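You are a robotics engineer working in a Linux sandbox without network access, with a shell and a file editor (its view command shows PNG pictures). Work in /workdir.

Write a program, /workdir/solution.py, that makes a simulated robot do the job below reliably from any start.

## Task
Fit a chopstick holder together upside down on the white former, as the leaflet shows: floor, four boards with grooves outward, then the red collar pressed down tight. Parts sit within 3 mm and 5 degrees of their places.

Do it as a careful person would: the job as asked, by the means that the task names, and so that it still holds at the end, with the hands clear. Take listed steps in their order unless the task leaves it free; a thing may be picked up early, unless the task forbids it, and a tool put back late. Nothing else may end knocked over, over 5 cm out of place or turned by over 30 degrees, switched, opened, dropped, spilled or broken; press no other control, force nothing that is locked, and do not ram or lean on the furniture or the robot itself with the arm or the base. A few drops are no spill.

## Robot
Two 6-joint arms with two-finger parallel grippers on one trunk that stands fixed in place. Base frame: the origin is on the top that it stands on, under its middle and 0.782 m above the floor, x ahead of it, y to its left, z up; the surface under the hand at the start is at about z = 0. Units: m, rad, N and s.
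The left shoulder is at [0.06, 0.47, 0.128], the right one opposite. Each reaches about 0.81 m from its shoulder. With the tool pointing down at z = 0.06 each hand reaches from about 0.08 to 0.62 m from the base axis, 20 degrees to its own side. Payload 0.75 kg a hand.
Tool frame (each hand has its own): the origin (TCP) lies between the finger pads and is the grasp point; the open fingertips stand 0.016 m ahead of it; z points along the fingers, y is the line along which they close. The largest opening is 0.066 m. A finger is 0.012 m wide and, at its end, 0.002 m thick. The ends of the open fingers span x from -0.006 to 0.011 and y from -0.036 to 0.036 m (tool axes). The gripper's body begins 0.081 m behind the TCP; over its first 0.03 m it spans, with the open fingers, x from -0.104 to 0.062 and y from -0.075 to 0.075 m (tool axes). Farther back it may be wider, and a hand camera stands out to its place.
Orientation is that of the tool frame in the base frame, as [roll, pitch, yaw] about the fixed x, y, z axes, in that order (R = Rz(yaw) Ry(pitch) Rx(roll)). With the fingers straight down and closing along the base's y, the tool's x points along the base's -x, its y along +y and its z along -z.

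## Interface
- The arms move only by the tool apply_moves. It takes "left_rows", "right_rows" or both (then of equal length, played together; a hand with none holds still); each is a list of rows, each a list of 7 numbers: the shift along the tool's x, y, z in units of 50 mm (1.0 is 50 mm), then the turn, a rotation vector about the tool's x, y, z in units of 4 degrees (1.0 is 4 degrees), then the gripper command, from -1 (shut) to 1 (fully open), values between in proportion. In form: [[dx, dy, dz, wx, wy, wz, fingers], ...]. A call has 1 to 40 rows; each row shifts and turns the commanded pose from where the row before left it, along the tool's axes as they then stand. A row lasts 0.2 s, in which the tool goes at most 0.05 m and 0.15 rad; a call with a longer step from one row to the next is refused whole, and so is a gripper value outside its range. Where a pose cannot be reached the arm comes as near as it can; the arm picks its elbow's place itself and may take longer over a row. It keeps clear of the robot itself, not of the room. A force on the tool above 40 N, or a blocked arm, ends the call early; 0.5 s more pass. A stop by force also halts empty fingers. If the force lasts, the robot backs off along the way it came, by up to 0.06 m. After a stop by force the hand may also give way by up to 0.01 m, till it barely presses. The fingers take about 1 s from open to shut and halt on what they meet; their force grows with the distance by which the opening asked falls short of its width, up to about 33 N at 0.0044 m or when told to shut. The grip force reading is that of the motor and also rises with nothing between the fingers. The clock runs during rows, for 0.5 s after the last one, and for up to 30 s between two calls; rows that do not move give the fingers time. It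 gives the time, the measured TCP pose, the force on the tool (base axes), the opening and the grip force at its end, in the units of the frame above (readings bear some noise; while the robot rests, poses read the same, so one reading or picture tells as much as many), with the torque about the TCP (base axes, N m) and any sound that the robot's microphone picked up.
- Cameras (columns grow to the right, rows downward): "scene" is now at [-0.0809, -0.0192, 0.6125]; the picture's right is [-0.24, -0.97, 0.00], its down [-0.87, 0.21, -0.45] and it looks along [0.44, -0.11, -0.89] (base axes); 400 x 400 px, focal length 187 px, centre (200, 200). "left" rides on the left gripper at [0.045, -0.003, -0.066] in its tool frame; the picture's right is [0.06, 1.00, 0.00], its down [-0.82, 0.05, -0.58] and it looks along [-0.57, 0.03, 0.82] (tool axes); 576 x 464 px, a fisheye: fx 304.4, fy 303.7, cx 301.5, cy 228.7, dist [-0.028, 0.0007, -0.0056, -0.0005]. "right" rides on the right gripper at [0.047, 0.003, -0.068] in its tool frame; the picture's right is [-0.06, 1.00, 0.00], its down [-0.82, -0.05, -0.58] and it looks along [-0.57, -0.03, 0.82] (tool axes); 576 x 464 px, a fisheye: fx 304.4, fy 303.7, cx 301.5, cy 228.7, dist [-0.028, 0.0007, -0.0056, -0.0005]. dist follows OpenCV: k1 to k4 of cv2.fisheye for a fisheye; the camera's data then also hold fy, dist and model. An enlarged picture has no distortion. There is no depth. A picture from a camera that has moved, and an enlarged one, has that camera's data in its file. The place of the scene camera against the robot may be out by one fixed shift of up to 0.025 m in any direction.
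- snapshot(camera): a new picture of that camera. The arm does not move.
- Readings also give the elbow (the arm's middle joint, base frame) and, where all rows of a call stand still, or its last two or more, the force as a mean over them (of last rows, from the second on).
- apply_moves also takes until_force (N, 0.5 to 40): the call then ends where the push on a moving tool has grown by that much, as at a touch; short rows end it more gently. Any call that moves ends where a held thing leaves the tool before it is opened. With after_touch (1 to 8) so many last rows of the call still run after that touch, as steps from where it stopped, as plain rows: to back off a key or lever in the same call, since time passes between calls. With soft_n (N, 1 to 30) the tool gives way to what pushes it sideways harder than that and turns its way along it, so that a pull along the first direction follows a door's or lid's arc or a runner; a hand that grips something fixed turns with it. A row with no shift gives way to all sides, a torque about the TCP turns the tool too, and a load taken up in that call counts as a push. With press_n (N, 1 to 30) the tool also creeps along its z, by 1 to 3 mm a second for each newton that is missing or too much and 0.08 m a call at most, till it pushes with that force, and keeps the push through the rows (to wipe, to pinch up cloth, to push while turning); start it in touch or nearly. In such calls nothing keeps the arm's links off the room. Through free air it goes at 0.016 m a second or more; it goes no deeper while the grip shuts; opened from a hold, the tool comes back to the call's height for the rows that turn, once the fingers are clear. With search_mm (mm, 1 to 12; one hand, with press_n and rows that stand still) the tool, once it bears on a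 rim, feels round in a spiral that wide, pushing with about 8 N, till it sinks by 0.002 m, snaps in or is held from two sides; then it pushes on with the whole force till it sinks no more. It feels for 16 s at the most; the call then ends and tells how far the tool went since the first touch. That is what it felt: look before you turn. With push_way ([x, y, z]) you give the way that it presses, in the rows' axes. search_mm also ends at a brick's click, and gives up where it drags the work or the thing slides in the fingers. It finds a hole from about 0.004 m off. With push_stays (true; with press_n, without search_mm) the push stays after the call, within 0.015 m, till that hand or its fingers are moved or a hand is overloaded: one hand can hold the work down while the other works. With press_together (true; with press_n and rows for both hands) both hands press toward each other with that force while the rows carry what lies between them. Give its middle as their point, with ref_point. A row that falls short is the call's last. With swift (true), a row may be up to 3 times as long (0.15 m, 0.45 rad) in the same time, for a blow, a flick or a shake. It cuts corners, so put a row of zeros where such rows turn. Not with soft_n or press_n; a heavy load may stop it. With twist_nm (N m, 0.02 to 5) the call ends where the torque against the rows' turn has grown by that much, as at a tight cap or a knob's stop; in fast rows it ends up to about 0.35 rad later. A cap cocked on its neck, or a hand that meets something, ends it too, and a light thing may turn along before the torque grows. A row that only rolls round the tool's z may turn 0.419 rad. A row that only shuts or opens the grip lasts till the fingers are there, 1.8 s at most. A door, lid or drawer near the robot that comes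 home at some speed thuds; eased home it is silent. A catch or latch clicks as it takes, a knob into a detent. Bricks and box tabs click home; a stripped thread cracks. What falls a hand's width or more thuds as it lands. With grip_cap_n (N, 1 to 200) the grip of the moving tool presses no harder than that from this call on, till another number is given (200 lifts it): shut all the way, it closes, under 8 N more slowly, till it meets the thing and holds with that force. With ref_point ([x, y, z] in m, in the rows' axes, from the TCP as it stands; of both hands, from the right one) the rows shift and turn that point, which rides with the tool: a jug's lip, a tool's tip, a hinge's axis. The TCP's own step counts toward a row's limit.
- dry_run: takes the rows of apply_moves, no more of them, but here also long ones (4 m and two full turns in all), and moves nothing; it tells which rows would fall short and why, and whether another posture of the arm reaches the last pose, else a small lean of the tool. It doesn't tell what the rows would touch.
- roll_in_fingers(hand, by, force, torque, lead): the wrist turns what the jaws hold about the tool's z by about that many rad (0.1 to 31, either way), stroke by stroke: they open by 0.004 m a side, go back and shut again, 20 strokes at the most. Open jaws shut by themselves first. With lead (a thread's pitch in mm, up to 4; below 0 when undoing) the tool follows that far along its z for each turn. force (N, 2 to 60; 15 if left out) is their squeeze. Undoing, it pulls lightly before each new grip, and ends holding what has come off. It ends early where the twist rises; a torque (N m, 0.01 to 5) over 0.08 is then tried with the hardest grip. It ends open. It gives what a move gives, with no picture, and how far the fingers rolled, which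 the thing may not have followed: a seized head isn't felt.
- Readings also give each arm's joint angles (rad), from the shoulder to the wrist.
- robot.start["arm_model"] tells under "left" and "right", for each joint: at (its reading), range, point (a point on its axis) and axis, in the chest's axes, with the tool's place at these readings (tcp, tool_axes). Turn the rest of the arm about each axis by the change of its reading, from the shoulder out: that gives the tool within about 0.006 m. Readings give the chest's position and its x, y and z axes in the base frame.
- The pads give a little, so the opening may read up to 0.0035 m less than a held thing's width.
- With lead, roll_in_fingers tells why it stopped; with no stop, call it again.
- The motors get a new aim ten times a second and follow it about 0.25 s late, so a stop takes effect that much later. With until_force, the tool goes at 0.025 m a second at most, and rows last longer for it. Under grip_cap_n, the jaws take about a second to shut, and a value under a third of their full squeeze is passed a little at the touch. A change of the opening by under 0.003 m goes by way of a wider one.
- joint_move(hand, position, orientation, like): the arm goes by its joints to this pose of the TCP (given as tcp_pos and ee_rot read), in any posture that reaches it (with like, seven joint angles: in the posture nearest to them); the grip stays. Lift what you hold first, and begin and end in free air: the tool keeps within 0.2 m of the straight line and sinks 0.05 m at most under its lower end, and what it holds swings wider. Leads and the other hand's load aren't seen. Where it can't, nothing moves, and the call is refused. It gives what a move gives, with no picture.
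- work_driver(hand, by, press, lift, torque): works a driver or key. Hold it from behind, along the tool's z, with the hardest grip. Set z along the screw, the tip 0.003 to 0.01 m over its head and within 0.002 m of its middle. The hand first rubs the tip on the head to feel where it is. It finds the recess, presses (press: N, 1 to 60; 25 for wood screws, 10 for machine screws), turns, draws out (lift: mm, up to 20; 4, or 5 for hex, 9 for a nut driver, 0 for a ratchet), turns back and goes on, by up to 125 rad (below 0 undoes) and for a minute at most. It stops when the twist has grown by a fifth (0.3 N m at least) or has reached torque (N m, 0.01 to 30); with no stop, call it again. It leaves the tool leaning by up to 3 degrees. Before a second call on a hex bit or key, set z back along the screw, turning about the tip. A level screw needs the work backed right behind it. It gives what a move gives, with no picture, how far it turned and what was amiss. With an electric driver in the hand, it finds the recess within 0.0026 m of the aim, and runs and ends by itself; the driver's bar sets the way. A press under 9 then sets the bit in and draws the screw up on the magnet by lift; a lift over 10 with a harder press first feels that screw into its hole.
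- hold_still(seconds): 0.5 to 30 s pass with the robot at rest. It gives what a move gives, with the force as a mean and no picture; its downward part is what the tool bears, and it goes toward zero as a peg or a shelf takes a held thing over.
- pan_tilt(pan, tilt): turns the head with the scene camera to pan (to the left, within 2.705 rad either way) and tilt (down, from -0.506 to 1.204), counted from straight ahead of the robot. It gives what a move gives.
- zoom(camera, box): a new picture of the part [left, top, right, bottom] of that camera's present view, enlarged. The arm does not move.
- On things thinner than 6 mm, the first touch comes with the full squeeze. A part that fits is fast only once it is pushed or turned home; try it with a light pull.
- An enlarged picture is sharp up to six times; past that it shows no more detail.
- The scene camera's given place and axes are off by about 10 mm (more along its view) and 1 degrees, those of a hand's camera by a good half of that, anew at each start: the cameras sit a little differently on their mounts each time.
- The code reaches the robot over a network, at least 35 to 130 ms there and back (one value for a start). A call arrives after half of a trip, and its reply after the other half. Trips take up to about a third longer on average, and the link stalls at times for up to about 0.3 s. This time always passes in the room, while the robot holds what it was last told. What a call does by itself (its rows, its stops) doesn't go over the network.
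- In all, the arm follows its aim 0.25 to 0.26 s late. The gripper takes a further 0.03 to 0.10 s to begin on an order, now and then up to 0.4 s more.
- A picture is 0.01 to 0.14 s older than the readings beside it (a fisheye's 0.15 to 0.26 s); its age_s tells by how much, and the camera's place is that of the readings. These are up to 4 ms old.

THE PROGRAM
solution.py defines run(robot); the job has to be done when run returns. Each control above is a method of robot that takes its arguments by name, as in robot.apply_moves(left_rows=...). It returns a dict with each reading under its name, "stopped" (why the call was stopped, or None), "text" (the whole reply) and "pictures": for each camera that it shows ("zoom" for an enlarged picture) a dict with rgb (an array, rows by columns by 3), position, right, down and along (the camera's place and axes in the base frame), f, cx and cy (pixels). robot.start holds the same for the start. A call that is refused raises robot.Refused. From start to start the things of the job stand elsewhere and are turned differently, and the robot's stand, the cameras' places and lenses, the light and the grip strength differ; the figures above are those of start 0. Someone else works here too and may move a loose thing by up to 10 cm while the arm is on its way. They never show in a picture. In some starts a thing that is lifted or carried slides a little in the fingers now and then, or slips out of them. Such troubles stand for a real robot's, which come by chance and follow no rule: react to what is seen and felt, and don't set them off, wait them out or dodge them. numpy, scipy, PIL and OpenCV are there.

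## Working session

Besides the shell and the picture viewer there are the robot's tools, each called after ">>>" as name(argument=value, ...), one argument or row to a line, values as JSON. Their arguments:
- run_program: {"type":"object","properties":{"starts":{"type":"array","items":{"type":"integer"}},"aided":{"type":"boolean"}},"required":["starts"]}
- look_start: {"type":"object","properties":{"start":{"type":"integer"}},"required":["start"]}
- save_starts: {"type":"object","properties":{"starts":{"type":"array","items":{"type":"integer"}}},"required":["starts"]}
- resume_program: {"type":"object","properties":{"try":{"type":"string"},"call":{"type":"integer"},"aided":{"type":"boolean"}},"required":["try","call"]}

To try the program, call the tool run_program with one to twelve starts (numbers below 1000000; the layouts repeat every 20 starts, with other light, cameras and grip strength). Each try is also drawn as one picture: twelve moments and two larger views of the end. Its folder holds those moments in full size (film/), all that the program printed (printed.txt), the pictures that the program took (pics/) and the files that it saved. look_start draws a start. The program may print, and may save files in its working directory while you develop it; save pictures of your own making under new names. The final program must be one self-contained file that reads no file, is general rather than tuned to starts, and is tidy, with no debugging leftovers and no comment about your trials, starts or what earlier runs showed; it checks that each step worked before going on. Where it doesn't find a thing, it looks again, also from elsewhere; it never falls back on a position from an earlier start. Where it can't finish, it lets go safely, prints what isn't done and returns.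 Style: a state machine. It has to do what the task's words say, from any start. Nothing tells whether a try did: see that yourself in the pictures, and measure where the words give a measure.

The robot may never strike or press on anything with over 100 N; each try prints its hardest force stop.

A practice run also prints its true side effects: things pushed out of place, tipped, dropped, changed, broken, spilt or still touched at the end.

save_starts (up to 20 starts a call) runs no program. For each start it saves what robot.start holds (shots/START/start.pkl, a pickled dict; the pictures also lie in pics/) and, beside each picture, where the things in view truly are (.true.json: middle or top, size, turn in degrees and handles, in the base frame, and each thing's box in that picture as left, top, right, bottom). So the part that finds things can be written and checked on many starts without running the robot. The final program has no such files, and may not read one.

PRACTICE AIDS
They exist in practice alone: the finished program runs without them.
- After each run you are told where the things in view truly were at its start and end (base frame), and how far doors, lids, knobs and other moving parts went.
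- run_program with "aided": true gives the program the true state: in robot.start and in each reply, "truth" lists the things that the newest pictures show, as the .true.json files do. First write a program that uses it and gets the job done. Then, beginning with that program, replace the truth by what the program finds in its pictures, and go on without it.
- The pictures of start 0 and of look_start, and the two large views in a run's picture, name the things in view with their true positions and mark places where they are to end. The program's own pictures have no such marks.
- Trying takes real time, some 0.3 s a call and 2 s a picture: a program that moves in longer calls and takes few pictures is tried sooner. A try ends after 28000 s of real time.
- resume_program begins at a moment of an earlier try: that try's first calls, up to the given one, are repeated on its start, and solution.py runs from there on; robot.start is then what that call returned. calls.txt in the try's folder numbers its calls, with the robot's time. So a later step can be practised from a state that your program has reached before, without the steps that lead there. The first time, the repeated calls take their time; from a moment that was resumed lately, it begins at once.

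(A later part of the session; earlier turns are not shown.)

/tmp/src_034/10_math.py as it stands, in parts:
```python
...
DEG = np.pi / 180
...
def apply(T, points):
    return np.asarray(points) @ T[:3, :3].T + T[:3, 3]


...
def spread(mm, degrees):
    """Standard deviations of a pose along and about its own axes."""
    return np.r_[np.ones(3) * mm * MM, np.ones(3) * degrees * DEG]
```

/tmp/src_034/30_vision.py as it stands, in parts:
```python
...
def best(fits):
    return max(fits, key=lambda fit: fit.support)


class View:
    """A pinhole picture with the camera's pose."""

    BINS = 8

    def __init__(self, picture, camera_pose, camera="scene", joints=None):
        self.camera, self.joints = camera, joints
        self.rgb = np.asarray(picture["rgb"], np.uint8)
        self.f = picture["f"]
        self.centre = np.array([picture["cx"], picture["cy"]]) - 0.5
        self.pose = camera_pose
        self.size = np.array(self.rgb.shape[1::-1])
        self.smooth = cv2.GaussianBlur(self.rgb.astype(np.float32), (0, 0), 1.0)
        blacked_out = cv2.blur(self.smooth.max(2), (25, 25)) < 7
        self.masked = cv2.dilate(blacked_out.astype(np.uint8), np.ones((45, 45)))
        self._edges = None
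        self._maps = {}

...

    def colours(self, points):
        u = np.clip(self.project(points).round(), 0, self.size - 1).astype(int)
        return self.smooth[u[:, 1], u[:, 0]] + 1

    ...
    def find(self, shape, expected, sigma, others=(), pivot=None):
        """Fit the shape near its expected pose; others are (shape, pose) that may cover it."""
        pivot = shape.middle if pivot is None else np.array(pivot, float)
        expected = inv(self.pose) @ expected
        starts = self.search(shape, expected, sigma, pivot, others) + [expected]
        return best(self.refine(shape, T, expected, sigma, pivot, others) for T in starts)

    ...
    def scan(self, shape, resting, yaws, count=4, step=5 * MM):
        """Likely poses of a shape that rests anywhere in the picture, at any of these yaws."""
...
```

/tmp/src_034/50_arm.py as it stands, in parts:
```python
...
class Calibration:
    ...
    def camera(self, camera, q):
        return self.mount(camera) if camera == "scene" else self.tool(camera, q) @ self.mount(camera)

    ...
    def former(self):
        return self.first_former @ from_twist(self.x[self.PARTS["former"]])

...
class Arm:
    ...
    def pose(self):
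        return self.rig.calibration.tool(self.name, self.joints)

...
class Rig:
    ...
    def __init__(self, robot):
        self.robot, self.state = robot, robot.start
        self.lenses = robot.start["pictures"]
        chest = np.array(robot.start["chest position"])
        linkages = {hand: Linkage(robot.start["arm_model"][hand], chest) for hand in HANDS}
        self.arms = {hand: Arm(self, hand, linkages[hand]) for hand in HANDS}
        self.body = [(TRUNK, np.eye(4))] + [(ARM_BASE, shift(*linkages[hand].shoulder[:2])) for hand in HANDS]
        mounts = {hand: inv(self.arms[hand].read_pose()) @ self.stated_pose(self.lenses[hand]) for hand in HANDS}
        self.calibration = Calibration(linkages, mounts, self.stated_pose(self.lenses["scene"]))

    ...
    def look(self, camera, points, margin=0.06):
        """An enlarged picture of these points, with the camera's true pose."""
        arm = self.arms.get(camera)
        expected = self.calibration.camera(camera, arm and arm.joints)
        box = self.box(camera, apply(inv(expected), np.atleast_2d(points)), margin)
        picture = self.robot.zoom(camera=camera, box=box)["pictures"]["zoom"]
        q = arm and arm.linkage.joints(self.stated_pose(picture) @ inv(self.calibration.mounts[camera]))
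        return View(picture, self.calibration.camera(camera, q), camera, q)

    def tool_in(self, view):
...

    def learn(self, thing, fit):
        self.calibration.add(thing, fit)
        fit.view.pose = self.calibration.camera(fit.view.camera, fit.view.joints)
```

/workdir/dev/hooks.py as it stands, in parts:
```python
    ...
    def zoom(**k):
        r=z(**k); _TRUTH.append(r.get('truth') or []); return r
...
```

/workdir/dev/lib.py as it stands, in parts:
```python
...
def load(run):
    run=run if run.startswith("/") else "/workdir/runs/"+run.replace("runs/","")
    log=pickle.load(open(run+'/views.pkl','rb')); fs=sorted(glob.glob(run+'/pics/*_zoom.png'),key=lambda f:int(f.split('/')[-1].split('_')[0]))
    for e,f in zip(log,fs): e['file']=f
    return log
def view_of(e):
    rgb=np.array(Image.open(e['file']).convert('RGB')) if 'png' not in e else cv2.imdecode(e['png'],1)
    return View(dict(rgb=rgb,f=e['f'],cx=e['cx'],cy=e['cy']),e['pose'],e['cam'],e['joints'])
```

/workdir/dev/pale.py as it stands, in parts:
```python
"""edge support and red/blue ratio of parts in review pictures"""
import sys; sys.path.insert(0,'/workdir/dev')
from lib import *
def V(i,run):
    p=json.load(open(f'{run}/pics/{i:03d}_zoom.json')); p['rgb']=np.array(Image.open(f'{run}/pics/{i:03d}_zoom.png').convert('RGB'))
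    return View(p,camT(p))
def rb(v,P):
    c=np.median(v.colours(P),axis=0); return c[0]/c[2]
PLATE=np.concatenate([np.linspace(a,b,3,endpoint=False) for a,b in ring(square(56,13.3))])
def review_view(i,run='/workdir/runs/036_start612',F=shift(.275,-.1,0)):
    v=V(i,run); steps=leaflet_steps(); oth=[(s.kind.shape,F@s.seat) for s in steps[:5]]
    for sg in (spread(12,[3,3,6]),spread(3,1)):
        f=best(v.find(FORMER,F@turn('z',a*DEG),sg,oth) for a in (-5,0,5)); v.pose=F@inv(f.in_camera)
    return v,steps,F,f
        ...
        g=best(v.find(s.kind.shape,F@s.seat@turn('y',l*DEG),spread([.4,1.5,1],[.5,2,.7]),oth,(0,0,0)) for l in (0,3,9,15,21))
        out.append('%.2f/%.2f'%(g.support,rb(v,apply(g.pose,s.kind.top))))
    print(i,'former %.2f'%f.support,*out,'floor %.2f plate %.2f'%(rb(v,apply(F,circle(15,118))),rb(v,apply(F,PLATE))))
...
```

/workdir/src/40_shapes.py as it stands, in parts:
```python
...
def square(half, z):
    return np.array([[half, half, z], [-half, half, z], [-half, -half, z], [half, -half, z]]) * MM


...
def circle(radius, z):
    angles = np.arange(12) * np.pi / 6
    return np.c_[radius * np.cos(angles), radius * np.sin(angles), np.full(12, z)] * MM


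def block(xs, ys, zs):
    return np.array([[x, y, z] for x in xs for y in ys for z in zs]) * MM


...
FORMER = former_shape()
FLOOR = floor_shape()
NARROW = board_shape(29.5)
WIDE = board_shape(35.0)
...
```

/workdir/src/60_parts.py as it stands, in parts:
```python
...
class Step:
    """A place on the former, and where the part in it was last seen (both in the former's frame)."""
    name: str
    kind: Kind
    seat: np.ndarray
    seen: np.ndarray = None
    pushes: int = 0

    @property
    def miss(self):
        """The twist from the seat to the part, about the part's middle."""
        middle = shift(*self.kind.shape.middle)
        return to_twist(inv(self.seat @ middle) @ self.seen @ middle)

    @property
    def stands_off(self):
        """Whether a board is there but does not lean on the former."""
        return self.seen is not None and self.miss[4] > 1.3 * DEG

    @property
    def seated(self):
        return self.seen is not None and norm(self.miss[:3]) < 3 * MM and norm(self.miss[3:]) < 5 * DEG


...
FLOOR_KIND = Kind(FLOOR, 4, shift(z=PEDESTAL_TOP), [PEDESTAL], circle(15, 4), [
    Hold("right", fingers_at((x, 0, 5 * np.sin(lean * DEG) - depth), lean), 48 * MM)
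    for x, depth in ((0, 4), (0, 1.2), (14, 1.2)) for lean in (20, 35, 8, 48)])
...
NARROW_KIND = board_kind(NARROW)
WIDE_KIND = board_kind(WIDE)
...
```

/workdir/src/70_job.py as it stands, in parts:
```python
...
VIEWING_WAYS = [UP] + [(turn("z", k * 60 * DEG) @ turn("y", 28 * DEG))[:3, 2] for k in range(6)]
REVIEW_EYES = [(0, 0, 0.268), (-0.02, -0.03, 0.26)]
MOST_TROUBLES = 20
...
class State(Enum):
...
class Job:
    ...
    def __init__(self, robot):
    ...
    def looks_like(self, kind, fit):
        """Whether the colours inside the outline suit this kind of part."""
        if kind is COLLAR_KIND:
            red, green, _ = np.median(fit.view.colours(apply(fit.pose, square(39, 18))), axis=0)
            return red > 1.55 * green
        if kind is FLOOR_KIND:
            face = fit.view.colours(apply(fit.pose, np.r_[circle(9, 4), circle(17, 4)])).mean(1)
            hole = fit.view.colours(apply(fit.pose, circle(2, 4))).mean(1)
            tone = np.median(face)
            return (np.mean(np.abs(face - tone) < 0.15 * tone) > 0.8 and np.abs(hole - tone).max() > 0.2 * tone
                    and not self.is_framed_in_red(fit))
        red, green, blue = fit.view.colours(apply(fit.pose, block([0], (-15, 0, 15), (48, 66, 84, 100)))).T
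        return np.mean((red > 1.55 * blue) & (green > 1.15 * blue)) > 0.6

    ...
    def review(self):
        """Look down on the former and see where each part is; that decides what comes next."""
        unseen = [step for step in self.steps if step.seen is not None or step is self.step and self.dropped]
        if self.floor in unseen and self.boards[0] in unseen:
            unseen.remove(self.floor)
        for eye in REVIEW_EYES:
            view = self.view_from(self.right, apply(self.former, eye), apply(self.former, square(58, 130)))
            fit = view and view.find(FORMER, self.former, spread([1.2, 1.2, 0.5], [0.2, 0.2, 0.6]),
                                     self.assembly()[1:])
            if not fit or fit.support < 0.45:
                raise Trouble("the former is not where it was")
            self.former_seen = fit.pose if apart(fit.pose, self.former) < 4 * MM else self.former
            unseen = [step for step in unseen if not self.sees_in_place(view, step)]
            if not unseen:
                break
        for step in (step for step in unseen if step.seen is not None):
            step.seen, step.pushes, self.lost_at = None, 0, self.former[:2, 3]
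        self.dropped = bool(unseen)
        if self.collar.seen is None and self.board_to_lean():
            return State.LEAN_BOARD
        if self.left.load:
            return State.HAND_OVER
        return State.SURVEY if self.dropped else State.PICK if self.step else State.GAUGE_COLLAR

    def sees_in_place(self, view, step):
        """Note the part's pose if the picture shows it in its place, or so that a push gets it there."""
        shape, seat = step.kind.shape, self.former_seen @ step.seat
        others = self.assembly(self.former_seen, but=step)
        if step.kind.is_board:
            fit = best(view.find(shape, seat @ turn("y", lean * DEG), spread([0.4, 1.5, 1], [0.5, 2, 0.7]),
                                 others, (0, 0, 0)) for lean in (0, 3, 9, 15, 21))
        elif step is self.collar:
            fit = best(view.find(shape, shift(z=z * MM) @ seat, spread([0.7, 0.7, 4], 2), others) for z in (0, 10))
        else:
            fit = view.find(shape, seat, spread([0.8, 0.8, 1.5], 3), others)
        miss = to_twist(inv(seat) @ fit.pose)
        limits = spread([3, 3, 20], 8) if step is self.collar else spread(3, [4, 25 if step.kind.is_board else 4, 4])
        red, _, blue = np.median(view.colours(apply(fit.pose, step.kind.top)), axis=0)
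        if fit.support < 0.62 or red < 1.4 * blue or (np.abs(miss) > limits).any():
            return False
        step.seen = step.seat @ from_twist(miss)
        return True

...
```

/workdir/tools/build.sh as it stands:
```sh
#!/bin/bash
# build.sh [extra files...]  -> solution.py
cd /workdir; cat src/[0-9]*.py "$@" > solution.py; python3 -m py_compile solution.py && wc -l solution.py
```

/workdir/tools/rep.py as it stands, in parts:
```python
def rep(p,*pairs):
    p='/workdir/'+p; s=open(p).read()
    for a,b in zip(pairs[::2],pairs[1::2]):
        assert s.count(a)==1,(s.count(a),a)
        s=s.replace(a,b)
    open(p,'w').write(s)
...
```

```bash
cd /workdir; cp -r src /tmp/src_036; python3 - <<'E'
import sys; sys.path.insert(0,'tools')
from rep import rep
rep('src/30_vision.py','''    """A pinhole picture with the camera's pose."""''','''    """A pinhole picture with the camera's pose and colour cast."""''',
'''    def __init__(self, picture, camera_pose, camera="scene", joints=None):
        self.camera, self.joints = camera, joints
''','''    def __init__(self, picture, camera_pose, camera="scene", joints=None, cast=1.0):
        self.camera, self.joints, self.cast = camera, joints, cast
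''','''    def colours(self, points):
''','''    def colours(self, points):
        """Red, green and blue at these points, without the camera's cast."""
''','return self.smooth[u[:, 1], u[:, 0]] + 1','return (self.smooth[u[:, 1], u[:, 0]] + 1) / self.cast')
rep('src/50_arm.py','''        self.lenses = robot.start["pictures"]
''','''        self.lenses = robot.start["pictures"]
        self.whites = {camera: [] for camera in self.lenses}
''','''        return View(picture, self.calibration.camera(camera, q), camera, q)
''','''        cast = np.median(self.whites[camera] or [1.0], axis=0)
        return View(picture, self.calibration.camera(camera, q), camera, q, cast)
''','''    def learn(self, thing, fit):
''','''    def learn(self, thing, fit):
        """Calibrate on a sighting; the former's white top also tells the camera's colour cast."""
        if thing == "former":
            white = np.median(fit.view.colours(apply(fit.pose, circle(15, 114))), axis=0) * fit.view.cast
            self.whites[fit.view.camera].append(white / white.mean())
''')
rep('src/60_parts.py','''    seen: np.ndarray = None
''','''    seen: np.ndarray = None
    went_missing: bool = False
''')
rep('src/70_job.py','REVIEW_EYES = [(0, 0, 0.268), (-0.02, -0.03, 0.26)]','REVIEW_EYES = [(0, 0, 0.268), (-0.02, -0.03, 0.26), (-0.025, 0.012, 0.26)]',
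'''        unseen = [step for step in self.steps if step.seen is not None or step is self.step and self.dropped]
''','''        unseen = [step for step in self.steps
                  if step.seen is not None or step.went_missing or step is self.step and self.dropped]
''','''        for step in (step for step in unseen if step.seen is not None):
            step.seen, step.pushes, self.lost_at = None, 0, self.former[:2, 3]
        self.dropped = bool(unseen)
''','''        self.dropped = self.dropped and bool(unseen)
        for step in (step for step in unseen if step.seen is not None):
            step.seen, step.went_missing, step.pushes = None, True, 0
            self.dropped, self.lost_at = True, self.former[:2, 3]
''','return State.SURVEY if self.dropped else State.PICK','return State.SURVEY if unseen else State.PICK',
'red < 1.4 * blue','red < 1.2 * blue',
'(red > 1.55 * blue) & (green > 1.15 * blue)','(red > 1.4 * blue) & (green > 1.1 * blue)')
E
cat > dev/casts.py <<'E'
"""balanced colour ratios of well-fitted parts, by camera and use"""
import sys; sys.path.insert(0,'/workdir/dev')
from lib import *
R={}
for r in sorted(glob.glob('/workdir/runs/02[469]_*')+glob.glob('/workdir/runs/03[0-357-9]_*')):
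    if not glob.glob(r+'/views.pkl'): continue
    W={}
    for e in load(r):
        if e['tag'] not in('calibrate','survey','review','pick'): continue
        v=view_of(e); c=e['cam']; bf={}
        for f in e['fits']:
            key=f['shape'],tuple(np.round(f['expected'][:2,3]/.02))
            if f['support']>bf.get(key,{'support':0})['support']: bf[key]=f
        for (s,_),f in bf.items():
            v.pose=f['pose']; T=v.pose@f['in_camera']; col=lambda P: np.median(v.colours(apply(T,P)),axis=0)
            if e['tag']=='calibrate':
                if s=='FORMER' and f['support']>.75: w=col(circle(15,114)); W.setdefault(c,[]).append(w/w.mean())
                continue
            v.cast=np.median(W.get(c,[1.]),axis=0); k='head' if c=='scene' else 'hand'
            if e['tag']=='review':
                kind=dict(FLOOR=FLOOR_KIND,NARROW=NARROW_KIND,WIDE=WIDE_KIND).get(s)
                if kind and f['support']>.62: a=col(kind.top); R.setdefault('review '+('floor' if s=='FLOOR' else 'board'),[]).append(a[0]/a[2])
            elif s in('NARROW','WIDE') and f['support']>.85:
                a=col(block([0],(-15,0,15),(48,66,84,100))); R.setdefault(k+' board r/b',[]).append(a[0]/a[2]); R.setdefault(k+' board g/b',[]).append(a[1]/a[2]); R.setdefault(k+' board r/g',[]).append(a[0]/a[1])
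            elif s=='COLLAR' and f['support']>.8:
                a=col(square(39,18)); R.setdefault(k+' collar r/g',[]).append(a[0]/a[1])
for k,x in sorted(R.items()):
    x=np.array(x); print(k,len(x),np.percentile(x,[0,1,50,99,100]),(x[x<1.2].max(initial=0).round(2),x[x>1.2].min().round(2)) if 'review' in k else '')
E
python3 dev/casts.py | sed 's/np.float[0-9]*//g'; python3 - <<'E'
import sys; sys.path.insert(0,'/workdir/dev')
from pale import *
out=[]
for f in sorted(glob.glob('/workdir/runs/036_start612/pics/0[0-3]*zoom.png'))[1:8]:
    v=V(int(f.split('/')[-1][:3]),'/workdir/runs/036_start612'); g=best(v.find(FORMER,T,spread(7,[3,3,4])) for T in v.scan(FORMER,np.eye(4),np.arange(-12,13,6)*DEG,2))
    out.append('%.2f/%.2f'%(g.support,rb(v,apply(g.pose,circle(15,114)))))
print('612 white',*out)
E
```

```text
hand board g/b 879 [0.98 1.18 1.53 1.88 2.55] 
hand board r/b 879 [1.08 1.27 2.14 3.05 3.71] 
hand board r/g 879 [0.95 1.11 1.41 1.62 2.  ] 
hand collar r/g 243 [1.03 1.06 1.93 2.35 2.42] 
head board g/b 1366 [0.92 1.03 1.52 1.69 1.78] 
head board r/b 1366 [0.84 1.16 2.09 2.58 2.79] 
head board r/g 1366 [0.91 1.08 1.39 1.54 1.81] 
head collar r/g 428 [1.39 1.79 2.07 2.41 2.44] 
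review board 1796 [0.86 1.05 1.67 1.91 2.01] ((1.15), (1.42))
review floor 64 [0.99 1.   1.66 1.86 1.89] ((1.13), (1.6))
612 white 0.91/1.01 0.93/1.00 0.94/1.00 0.78/1.00 0.93/0.99 0.93/1.00 0.96/1.00
```

```bash
cd /workdir; bash tools/build.sh dev/hooks.py
```

```text
1993 solution.py
```

>>> save_starts(
  starts=[700,701,702,703,704,705,706,707,708,709,710,711,712,713,714,715,716,717,718,719],
)

```text
shots/700: start.pkl, pics/000_scene.true.json, pics/000_right.true.json, pics/000_left.true.json
shots/701: start.pkl, pics/000_scene.true.json, pics/000_right.true.json, pics/000_left.true.json
shots/702: start.pkl, pics/000_scene.true.json, pics/000_right.true.json, pics/000_left.true.json
shots/703: start.pkl, pics/000_scene.true.json, pics/000_right.true.json, pics/000_left.true.json
shots/704: start.pkl, pics/000_scene.true.json, pics/000_right.true.json, pics/000_left.true.json
shots/705: start.pkl, pics/000_scene.true.json, pics/000_right.true.json, pics/000_left.true.json
shots/706: start.pkl, pics/000_scene.true.json, pics/000_right.true.json, pics/000_left.true.json
shots/707: start.pkl, pics/000_scene.true.json, pics/000_right.true.json, pics/000_left.true.json
shots/708: start.pkl, pics/000_scene.true.json, pics/000_right.true.json, pics/000_left.true.json
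shots/709: start.pkl, pics/000_scene.true.json, pics/000_right.true.json, pics/000_left.true.json
shots/710: start.pkl, pics/000_scene.true.json, pics/000_right.true.json, pics/000_left.true.json
shots/711: start.pkl, pics/000_scene.true.json, pics/000_right.true.json, pics/000_left.true.json
shots/712: start.pkl, pics/000_scene.true.json, pics/000_right.true.json, pics/000_left.true.json
shots/713: start.pkl, pics/000_scene.true.json, pics/000_right.true.json, pics/000_left.true.json
shots/714: start.pkl, pics/000_scene.true.json, pics/000_right.true.json, pics/000_left.true.json
shots/715: start.pkl, pics/000_scene.true.json, pics/000_right.true.json, pics/000_left.true.json
shots/716: start.pkl, pics/000_scene.true.json, pics/000_right.true.json, pics/000_left.true.json
shots/717: start.pkl, pics/000_scene.true.json, pics/000_right.true.json, pics/000_left.true.json
shots/718: start.pkl, pics/000_scene.true.json, pics/000_right.true.json, pics/000_left.true.json
shots/719: start.pkl, pics/000_scene.true.json, pics/000_right.true.json, pics/000_left.true.json
```

>>> save_starts(
  starts=[720,721,722,723,724,725,726,727,728,729,730,731,732,733,734,735,736,737,738,739],
)

```text
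shots/720: start.pkl, pics/000_scene.true.json, pics/000_right.true.json, pics/000_left.true.json
shots/721: start.pkl, pics/000_scene.true.json, pics/000_right.true.json, pics/000_left.true.json
shots/722: start.pkl, pics/000_scene.true.json, pics/000_right.true.json, pics/000_left.true.json
shots/723: start.pkl, pics/000_scene.true.json, pics/000_right.true.json, pics/000_left.true.json
shots/724: start.pkl, pics/000_scene.true.json, pics/000_right.true.json, pics/000_left.true.json
shots/725: start.pkl, pics/000_scene.true.json, pics/000_right.true.json, pics/000_left.true.json
shots/726: start.pkl, pics/000_scene.true.json, pics/000_right.true.json, pics/000_left.true.json
shots/727: start.pkl, pics/000_scene.true.json, pics/000_right.true.json, pics/000_left.true.json
shots/728: start.pkl, pics/000_scene.true.json, pics/000_right.true.json, pics/000_left.true.json
shots/729: start.pkl, pics/000_scene.true.json, pics/000_right.true.json, pics/000_left.true.json
shots/730: start.pkl, pics/000_scene.true.json, pics/000_right.true.json, pics/000_left.true.json
shots/731: start.pkl, pics/000_scene.true.json, pics/000_right.true.json, pics/000_left.true.json
shots/732: start.pkl, pics/000_scene.true.json, pics/000_right.true.json, pics/000_left.true.json
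shots/733: start.pkl, pics/000_scene.true.json, pics/000_right.true.json, pics/000_left.true.json
shots/734: start.pkl, pics/000_scene.true.json, pics/000_right.true.json, pics/000_left.true.json
shots/735: start.pkl, pics/000_scene.true.json, pics/000_right.true.json, pics/000_left.true.json
shots/736: start.pkl, pics/000_scene.true.json, pics/000_right.true.json, pics/000_left.true.json
shots/737: start.pkl, pics/000_scene.true.json, pics/000_right.true.json, pics/000_left.true.json
shots/738: start.pkl, pics/000_scene.true.json, pics/000_right.true.json, pics/000_left.true.json
shots/739: start.pkl, pics/000_scene.true.json, pics/000_right.true.json, pics/000_left.true.json
```

>>> save_starts(
  starts=[740,741,742,743,744,745,746,747,748,749,750,751,752,753,754,755,756,757,758,759],
)

```text
shots/740: start.pkl, pics/000_scene.true.json, pics/000_right.true.json, pics/000_left.true.json
shots/741: start.pkl, pics/000_scene.true.json, pics/000_right.true.json, pics/000_left.true.json
shots/742: start.pkl, pics/000_scene.true.json, pics/000_right.true.json, pics/000_left.true.json
shots/743: start.pkl, pics/000_scene.true.json, pics/000_right.true.json, pics/000_left.true.json
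shots/744: start.pkl, pics/000_scene.true.json, pics/000_right.true.json, pics/000_left.true.json
shots/745: start.pkl, pics/000_scene.true.json, pics/000_right.true.json, pics/000_left.true.json
shots/746: start.pkl, pics/000_scene.true.json, pics/000_right.true.json, pics/000_left.true.json
shots/747: start.pkl, pics/000_scene.true.json, pics/000_right.true.json, pics/000_left.true.json
shots/748: start.pkl, pics/000_scene.true.json, pics/000_right.true.json, pics/000_left.true.json
shots/749: start.pkl, pics/000_scene.true.json, pics/000_right.true.json, pics/000_left.true.json
shots/750: start.pkl, pics/000_scene.true.json, pics/000_right.true.json, pics/000_left.true.json
shots/751: start.pkl, pics/000_scene.true.json, pics/000_right.true.json, pics/000_left.true.json
shots/752: start.pkl, pics/000_scene.true.json, pics/000_right.true.json, pics/000_left.true.json
shots/753: start.pkl, pics/000_scene.true.json, pics/000_right.true.json, pics/000_left.true.json
shots/754: start.pkl, pics/000_scene.true.json, pics/000_right.true.json, pics/000_left.true.json
shots/755: start.pkl, pics/000_scene.true.json, pics/000_right.true.json, pics/000_left.true.json
shots/756: start.pkl, pics/000_scene.true.json, pics/000_right.true.json, pics/000_left.true.json
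shots/757: start.pkl, pics/000_scene.true.json, pics/000_right.true.json, pics/000_left.true.json
shots/758: start.pkl, pics/000_scene.true.json, pics/000_right.true.json, pics/000_left.true.json
shots/759: start.pkl, pics/000_scene.true.json, pics/000_right.true.json, pics/000_left.true.json
```

>>> save_starts(
  starts=[760,761,762,763,764,765,766,767,768,769,770,771,772,773,774,775,776,777,778,779],
)

```text
shots/760: start.pkl, pics/000_scene.true.json, pics/000_right.true.json, pics/000_left.true.json
shots/761: start.pkl, pics/000_scene.true.json, pics/000_right.true.json, pics/000_left.true.json
shots/762: start.pkl, pics/000_scene.true.json, pics/000_right.true.json, pics/000_left.true.json
shots/763: start.pkl, pics/000_scene.true.json, pics/000_right.true.json, pics/000_left.true.json
shots/764: start.pkl, pics/000_scene.true.json, pics/000_right.true.json, pics/000_left.true.json
shots/765: start.pkl, pics/000_scene.true.json, pics/000_right.true.json, pics/000_left.true.json
shots/766: start.pkl, pics/000_scene.true.json, pics/000_right.true.json, pics/000_left.true.json
shots/767: start.pkl, pics/000_scene.true.json, pics/000_right.true.json, pics/000_left.true.json
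shots/768: start.pkl, pics/000_scene.true.json, pics/000_right.true.json, pics/000_left.true.json
shots/769: start.pkl, pics/000_scene.true.json, pics/000_right.true.json, pics/000_left.true.json
shots/770: start.pkl, pics/000_scene.true.json, pics/000_right.true.json, pics/000_left.true.json
shots/771: start.pkl, pics/000_scene.true.json, pics/000_right.true.json, pics/000_left.true.json
shots/772: start.pkl, pics/000_scene.true.json, pics/000_right.true.json, pics/000_left.true.json
shots/773: start.pkl, pics/000_scene.true.json, pics/000_right.true.json, pics/000_left.true.json
shots/774: start.pkl, pics/000_scene.true.json, pics/000_right.true.json, pics/000_left.true.json
shots/775: start.pkl, pics/000_scene.true.json, pics/000_right.true.json, pics/000_left.true.json
shots/776: start.pkl, pics/000_scene.true.json, pics/000_right.true.json, pics/000_left.true.json
shots/777: start.pkl, pics/000_scene.true.json, pics/000_right.true.json, pics/000_left.true.json
shots/778: start.pkl, pics/000_scene.true.json, pics/000_right.true.json, pics/000_left.true.json
shots/779: start.pkl, pics/000_scene.true.json, pics/000_right.true.json, pics/000_left.true.json
```

>>> save_starts(
  starts=[780,781,782,783,784,785,786,787,788,789,790,791,792,793,794,795,796,797,798,799],
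)

```text
shots/780: start.pkl, pics/000_scene.true.json, pics/000_right.true.json, pics/000_left.true.json
shots/781: start.pkl, pics/000_scene.true.json, pics/000_right.true.json, pics/000_left.true.json
shots/782: start.pkl, pics/000_scene.true.json, pics/000_right.true.json, pics/000_left.true.json
shots/783: start.pkl, pics/000_scene.true.json, pics/000_right.true.json, pics/000_left.true.json
shots/784: start.pkl, pics/000_scene.true.json, pics/000_right.true.json, pics/000_left.true.json
shots/785: start.pkl, pics/000_scene.true.json, pics/000_right.true.json, pics/000_left.true.json
shots/786: start.pkl, pics/000_scene.true.json, pics/000_right.true.json, pics/000_left.true.json
shots/787: start.pkl, pics/000_scene.true.json, pics/000_right.true.json, pics/000_left.true.json
shots/788: start.pkl, pics/000_scene.true.json, pics/000_right.true.json, pics/000_left.true.json
shots/789: start.pkl, pics/000_scene.true.json, pics/000_right.true.json, pics/000_left.true.json
shots/790: start.pkl, pics/000_scene.true.json, pics/000_right.true.json, pics/000_left.true.json
shots/791: start.pkl, pics/000_scene.true.json, pics/000_right.true.json, pics/000_left.true.json
shots/792: start.pkl, pics/000_scene.true.json, pics/000_right.true.json, pics/000_left.true.json
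shots/793: start.pkl, pics/000_scene.true.json, pics/000_right.true.json, pics/000_left.true.json
shots/794: start.pkl, pics/000_scene.true.json, pics/000_right.true.json, pics/000_left.true.json
shots/795: start.pkl, pics/000_scene.true.json, pics/000_right.true.json, pics/000_left.true.json
shots/796: start.pkl, pics/000_scene.true.json, pics/000_right.true.json, pics/000_left.true.json
shots/797: start.pkl, pics/000_scene.true.json, pics/000_right.true.json, pics/000_left.true.json
shots/798: start.pkl, pics/000_scene.true.json, pics/000_right.true.json, pics/000_left.true.json
shots/799: start.pkl, pics/000_scene.true.json, pics/000_right.true.json, pics/000_left.true.json
```

```bash
cd /workdir && cat > dev/extremes.py <<'E'
"""starts with the most unusual light"""
import cv2,glob,numpy as np
S={}
for d in glob.glob('shots/7??')+['runs/036_start612']:
    row={}
    for c in('scene','right','left'):
        im=cv2.imread(f'{d}/pics/000_{c}.png').astype(np.float32); h,w=im.shape[:2]
        im=im[h//4:3*h//4,w//5:4*w//5] if c=='scene' else im[20:200,130:450]
        g=im.mean(2); m=(g>50)&(g<235); b,gr,r=(im[...,k][m]+1 for k in range(3))
        hp=g-cv2.GaussianBlur(g,(0,0),1); lp=cv2.GaussianBlur(g,(0,0),1.5)-cv2.GaussianBlur(g,(0,0),4)
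        row.update({c+' bright':np.median(g),c+' r/b':np.median(r/b),c+' green':np.median(gr*gr/r/b),c+' sharp':hp.std()/lp.std()})
    S[int(d[-3:])]=row
for k in S[612]:
    o=sorted(S,key=lambda n:S[n][k]); f=lambda n:'%d:%.3g'%(n,S[n][k])
    print('%-13s'%k,*map(f,o[:3]),'| med %.3g |'%S[o[50]][k],*map(f,o[-4:]),'| 612 %.3g'%S[612][k])
E
python3 dev/extremes.py
```

```text
scene bright  721:90 745:95.3 717:96 | med 118 | 716:140 799:142 793:144 797:150 | 612 134
scene r/b     731:1.24 722:1.3 750:1.31 | med 1.52 | 703:1.7 767:1.71 796:1.71 726:1.91 | 612 1.38
scene green   782:1 743:1.01 750:1.01 | med 1.07 | 719:1.14 746:1.14 738:1.14 748:1.14 | 612 1.06
scene sharp   770:0.724 750:0.728 728:0.733 | med 1.08 | 789:1.51 796:1.52 787:1.53 724:1.57 | 612 1.16
right bright  755:85.7 751:87 781:93.3 | med 113 | 612:144 732:148 720:149 786:176 | 612 144
right r/b     777:1.21 722:1.24 750:1.28 | med 1.57 | 764:1.68 747:1.68 705:1.71 776:1.79 | 612 1.28
right green   750:0.978 761:0.988 743:0.989 | med 1.06 | 777:1.12 738:1.12 765:1.12 744:1.16 | 612 1.09
right sharp   777:0.292 757:0.305 710:0.311 | med 0.442 | 795:0.609 709:0.612 705:0.624 764:0.64 | 612 0.414
left bright   733:89.3 705:96.3 746:98 | med 121 | 795:150 786:155 773:170 753:179 | 612 147
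left r/b      785:1.47 743:1.47 753:1.48 | med 1.67 | 732:1.82 747:1.83 794:1.89 746:1.98 | 612 1.49
left green    750:1.01 752:1.02 737:1.03 | med 1.09 | 744:1.15 766:1.15 790:1.15 748:1.17 | 612 1.08
left sharp    714:0.306 799:0.32 763:0.32 | med 0.423 | 753:0.602 783:0.603 735:0.624 751:0.639 | 612 0.403
```

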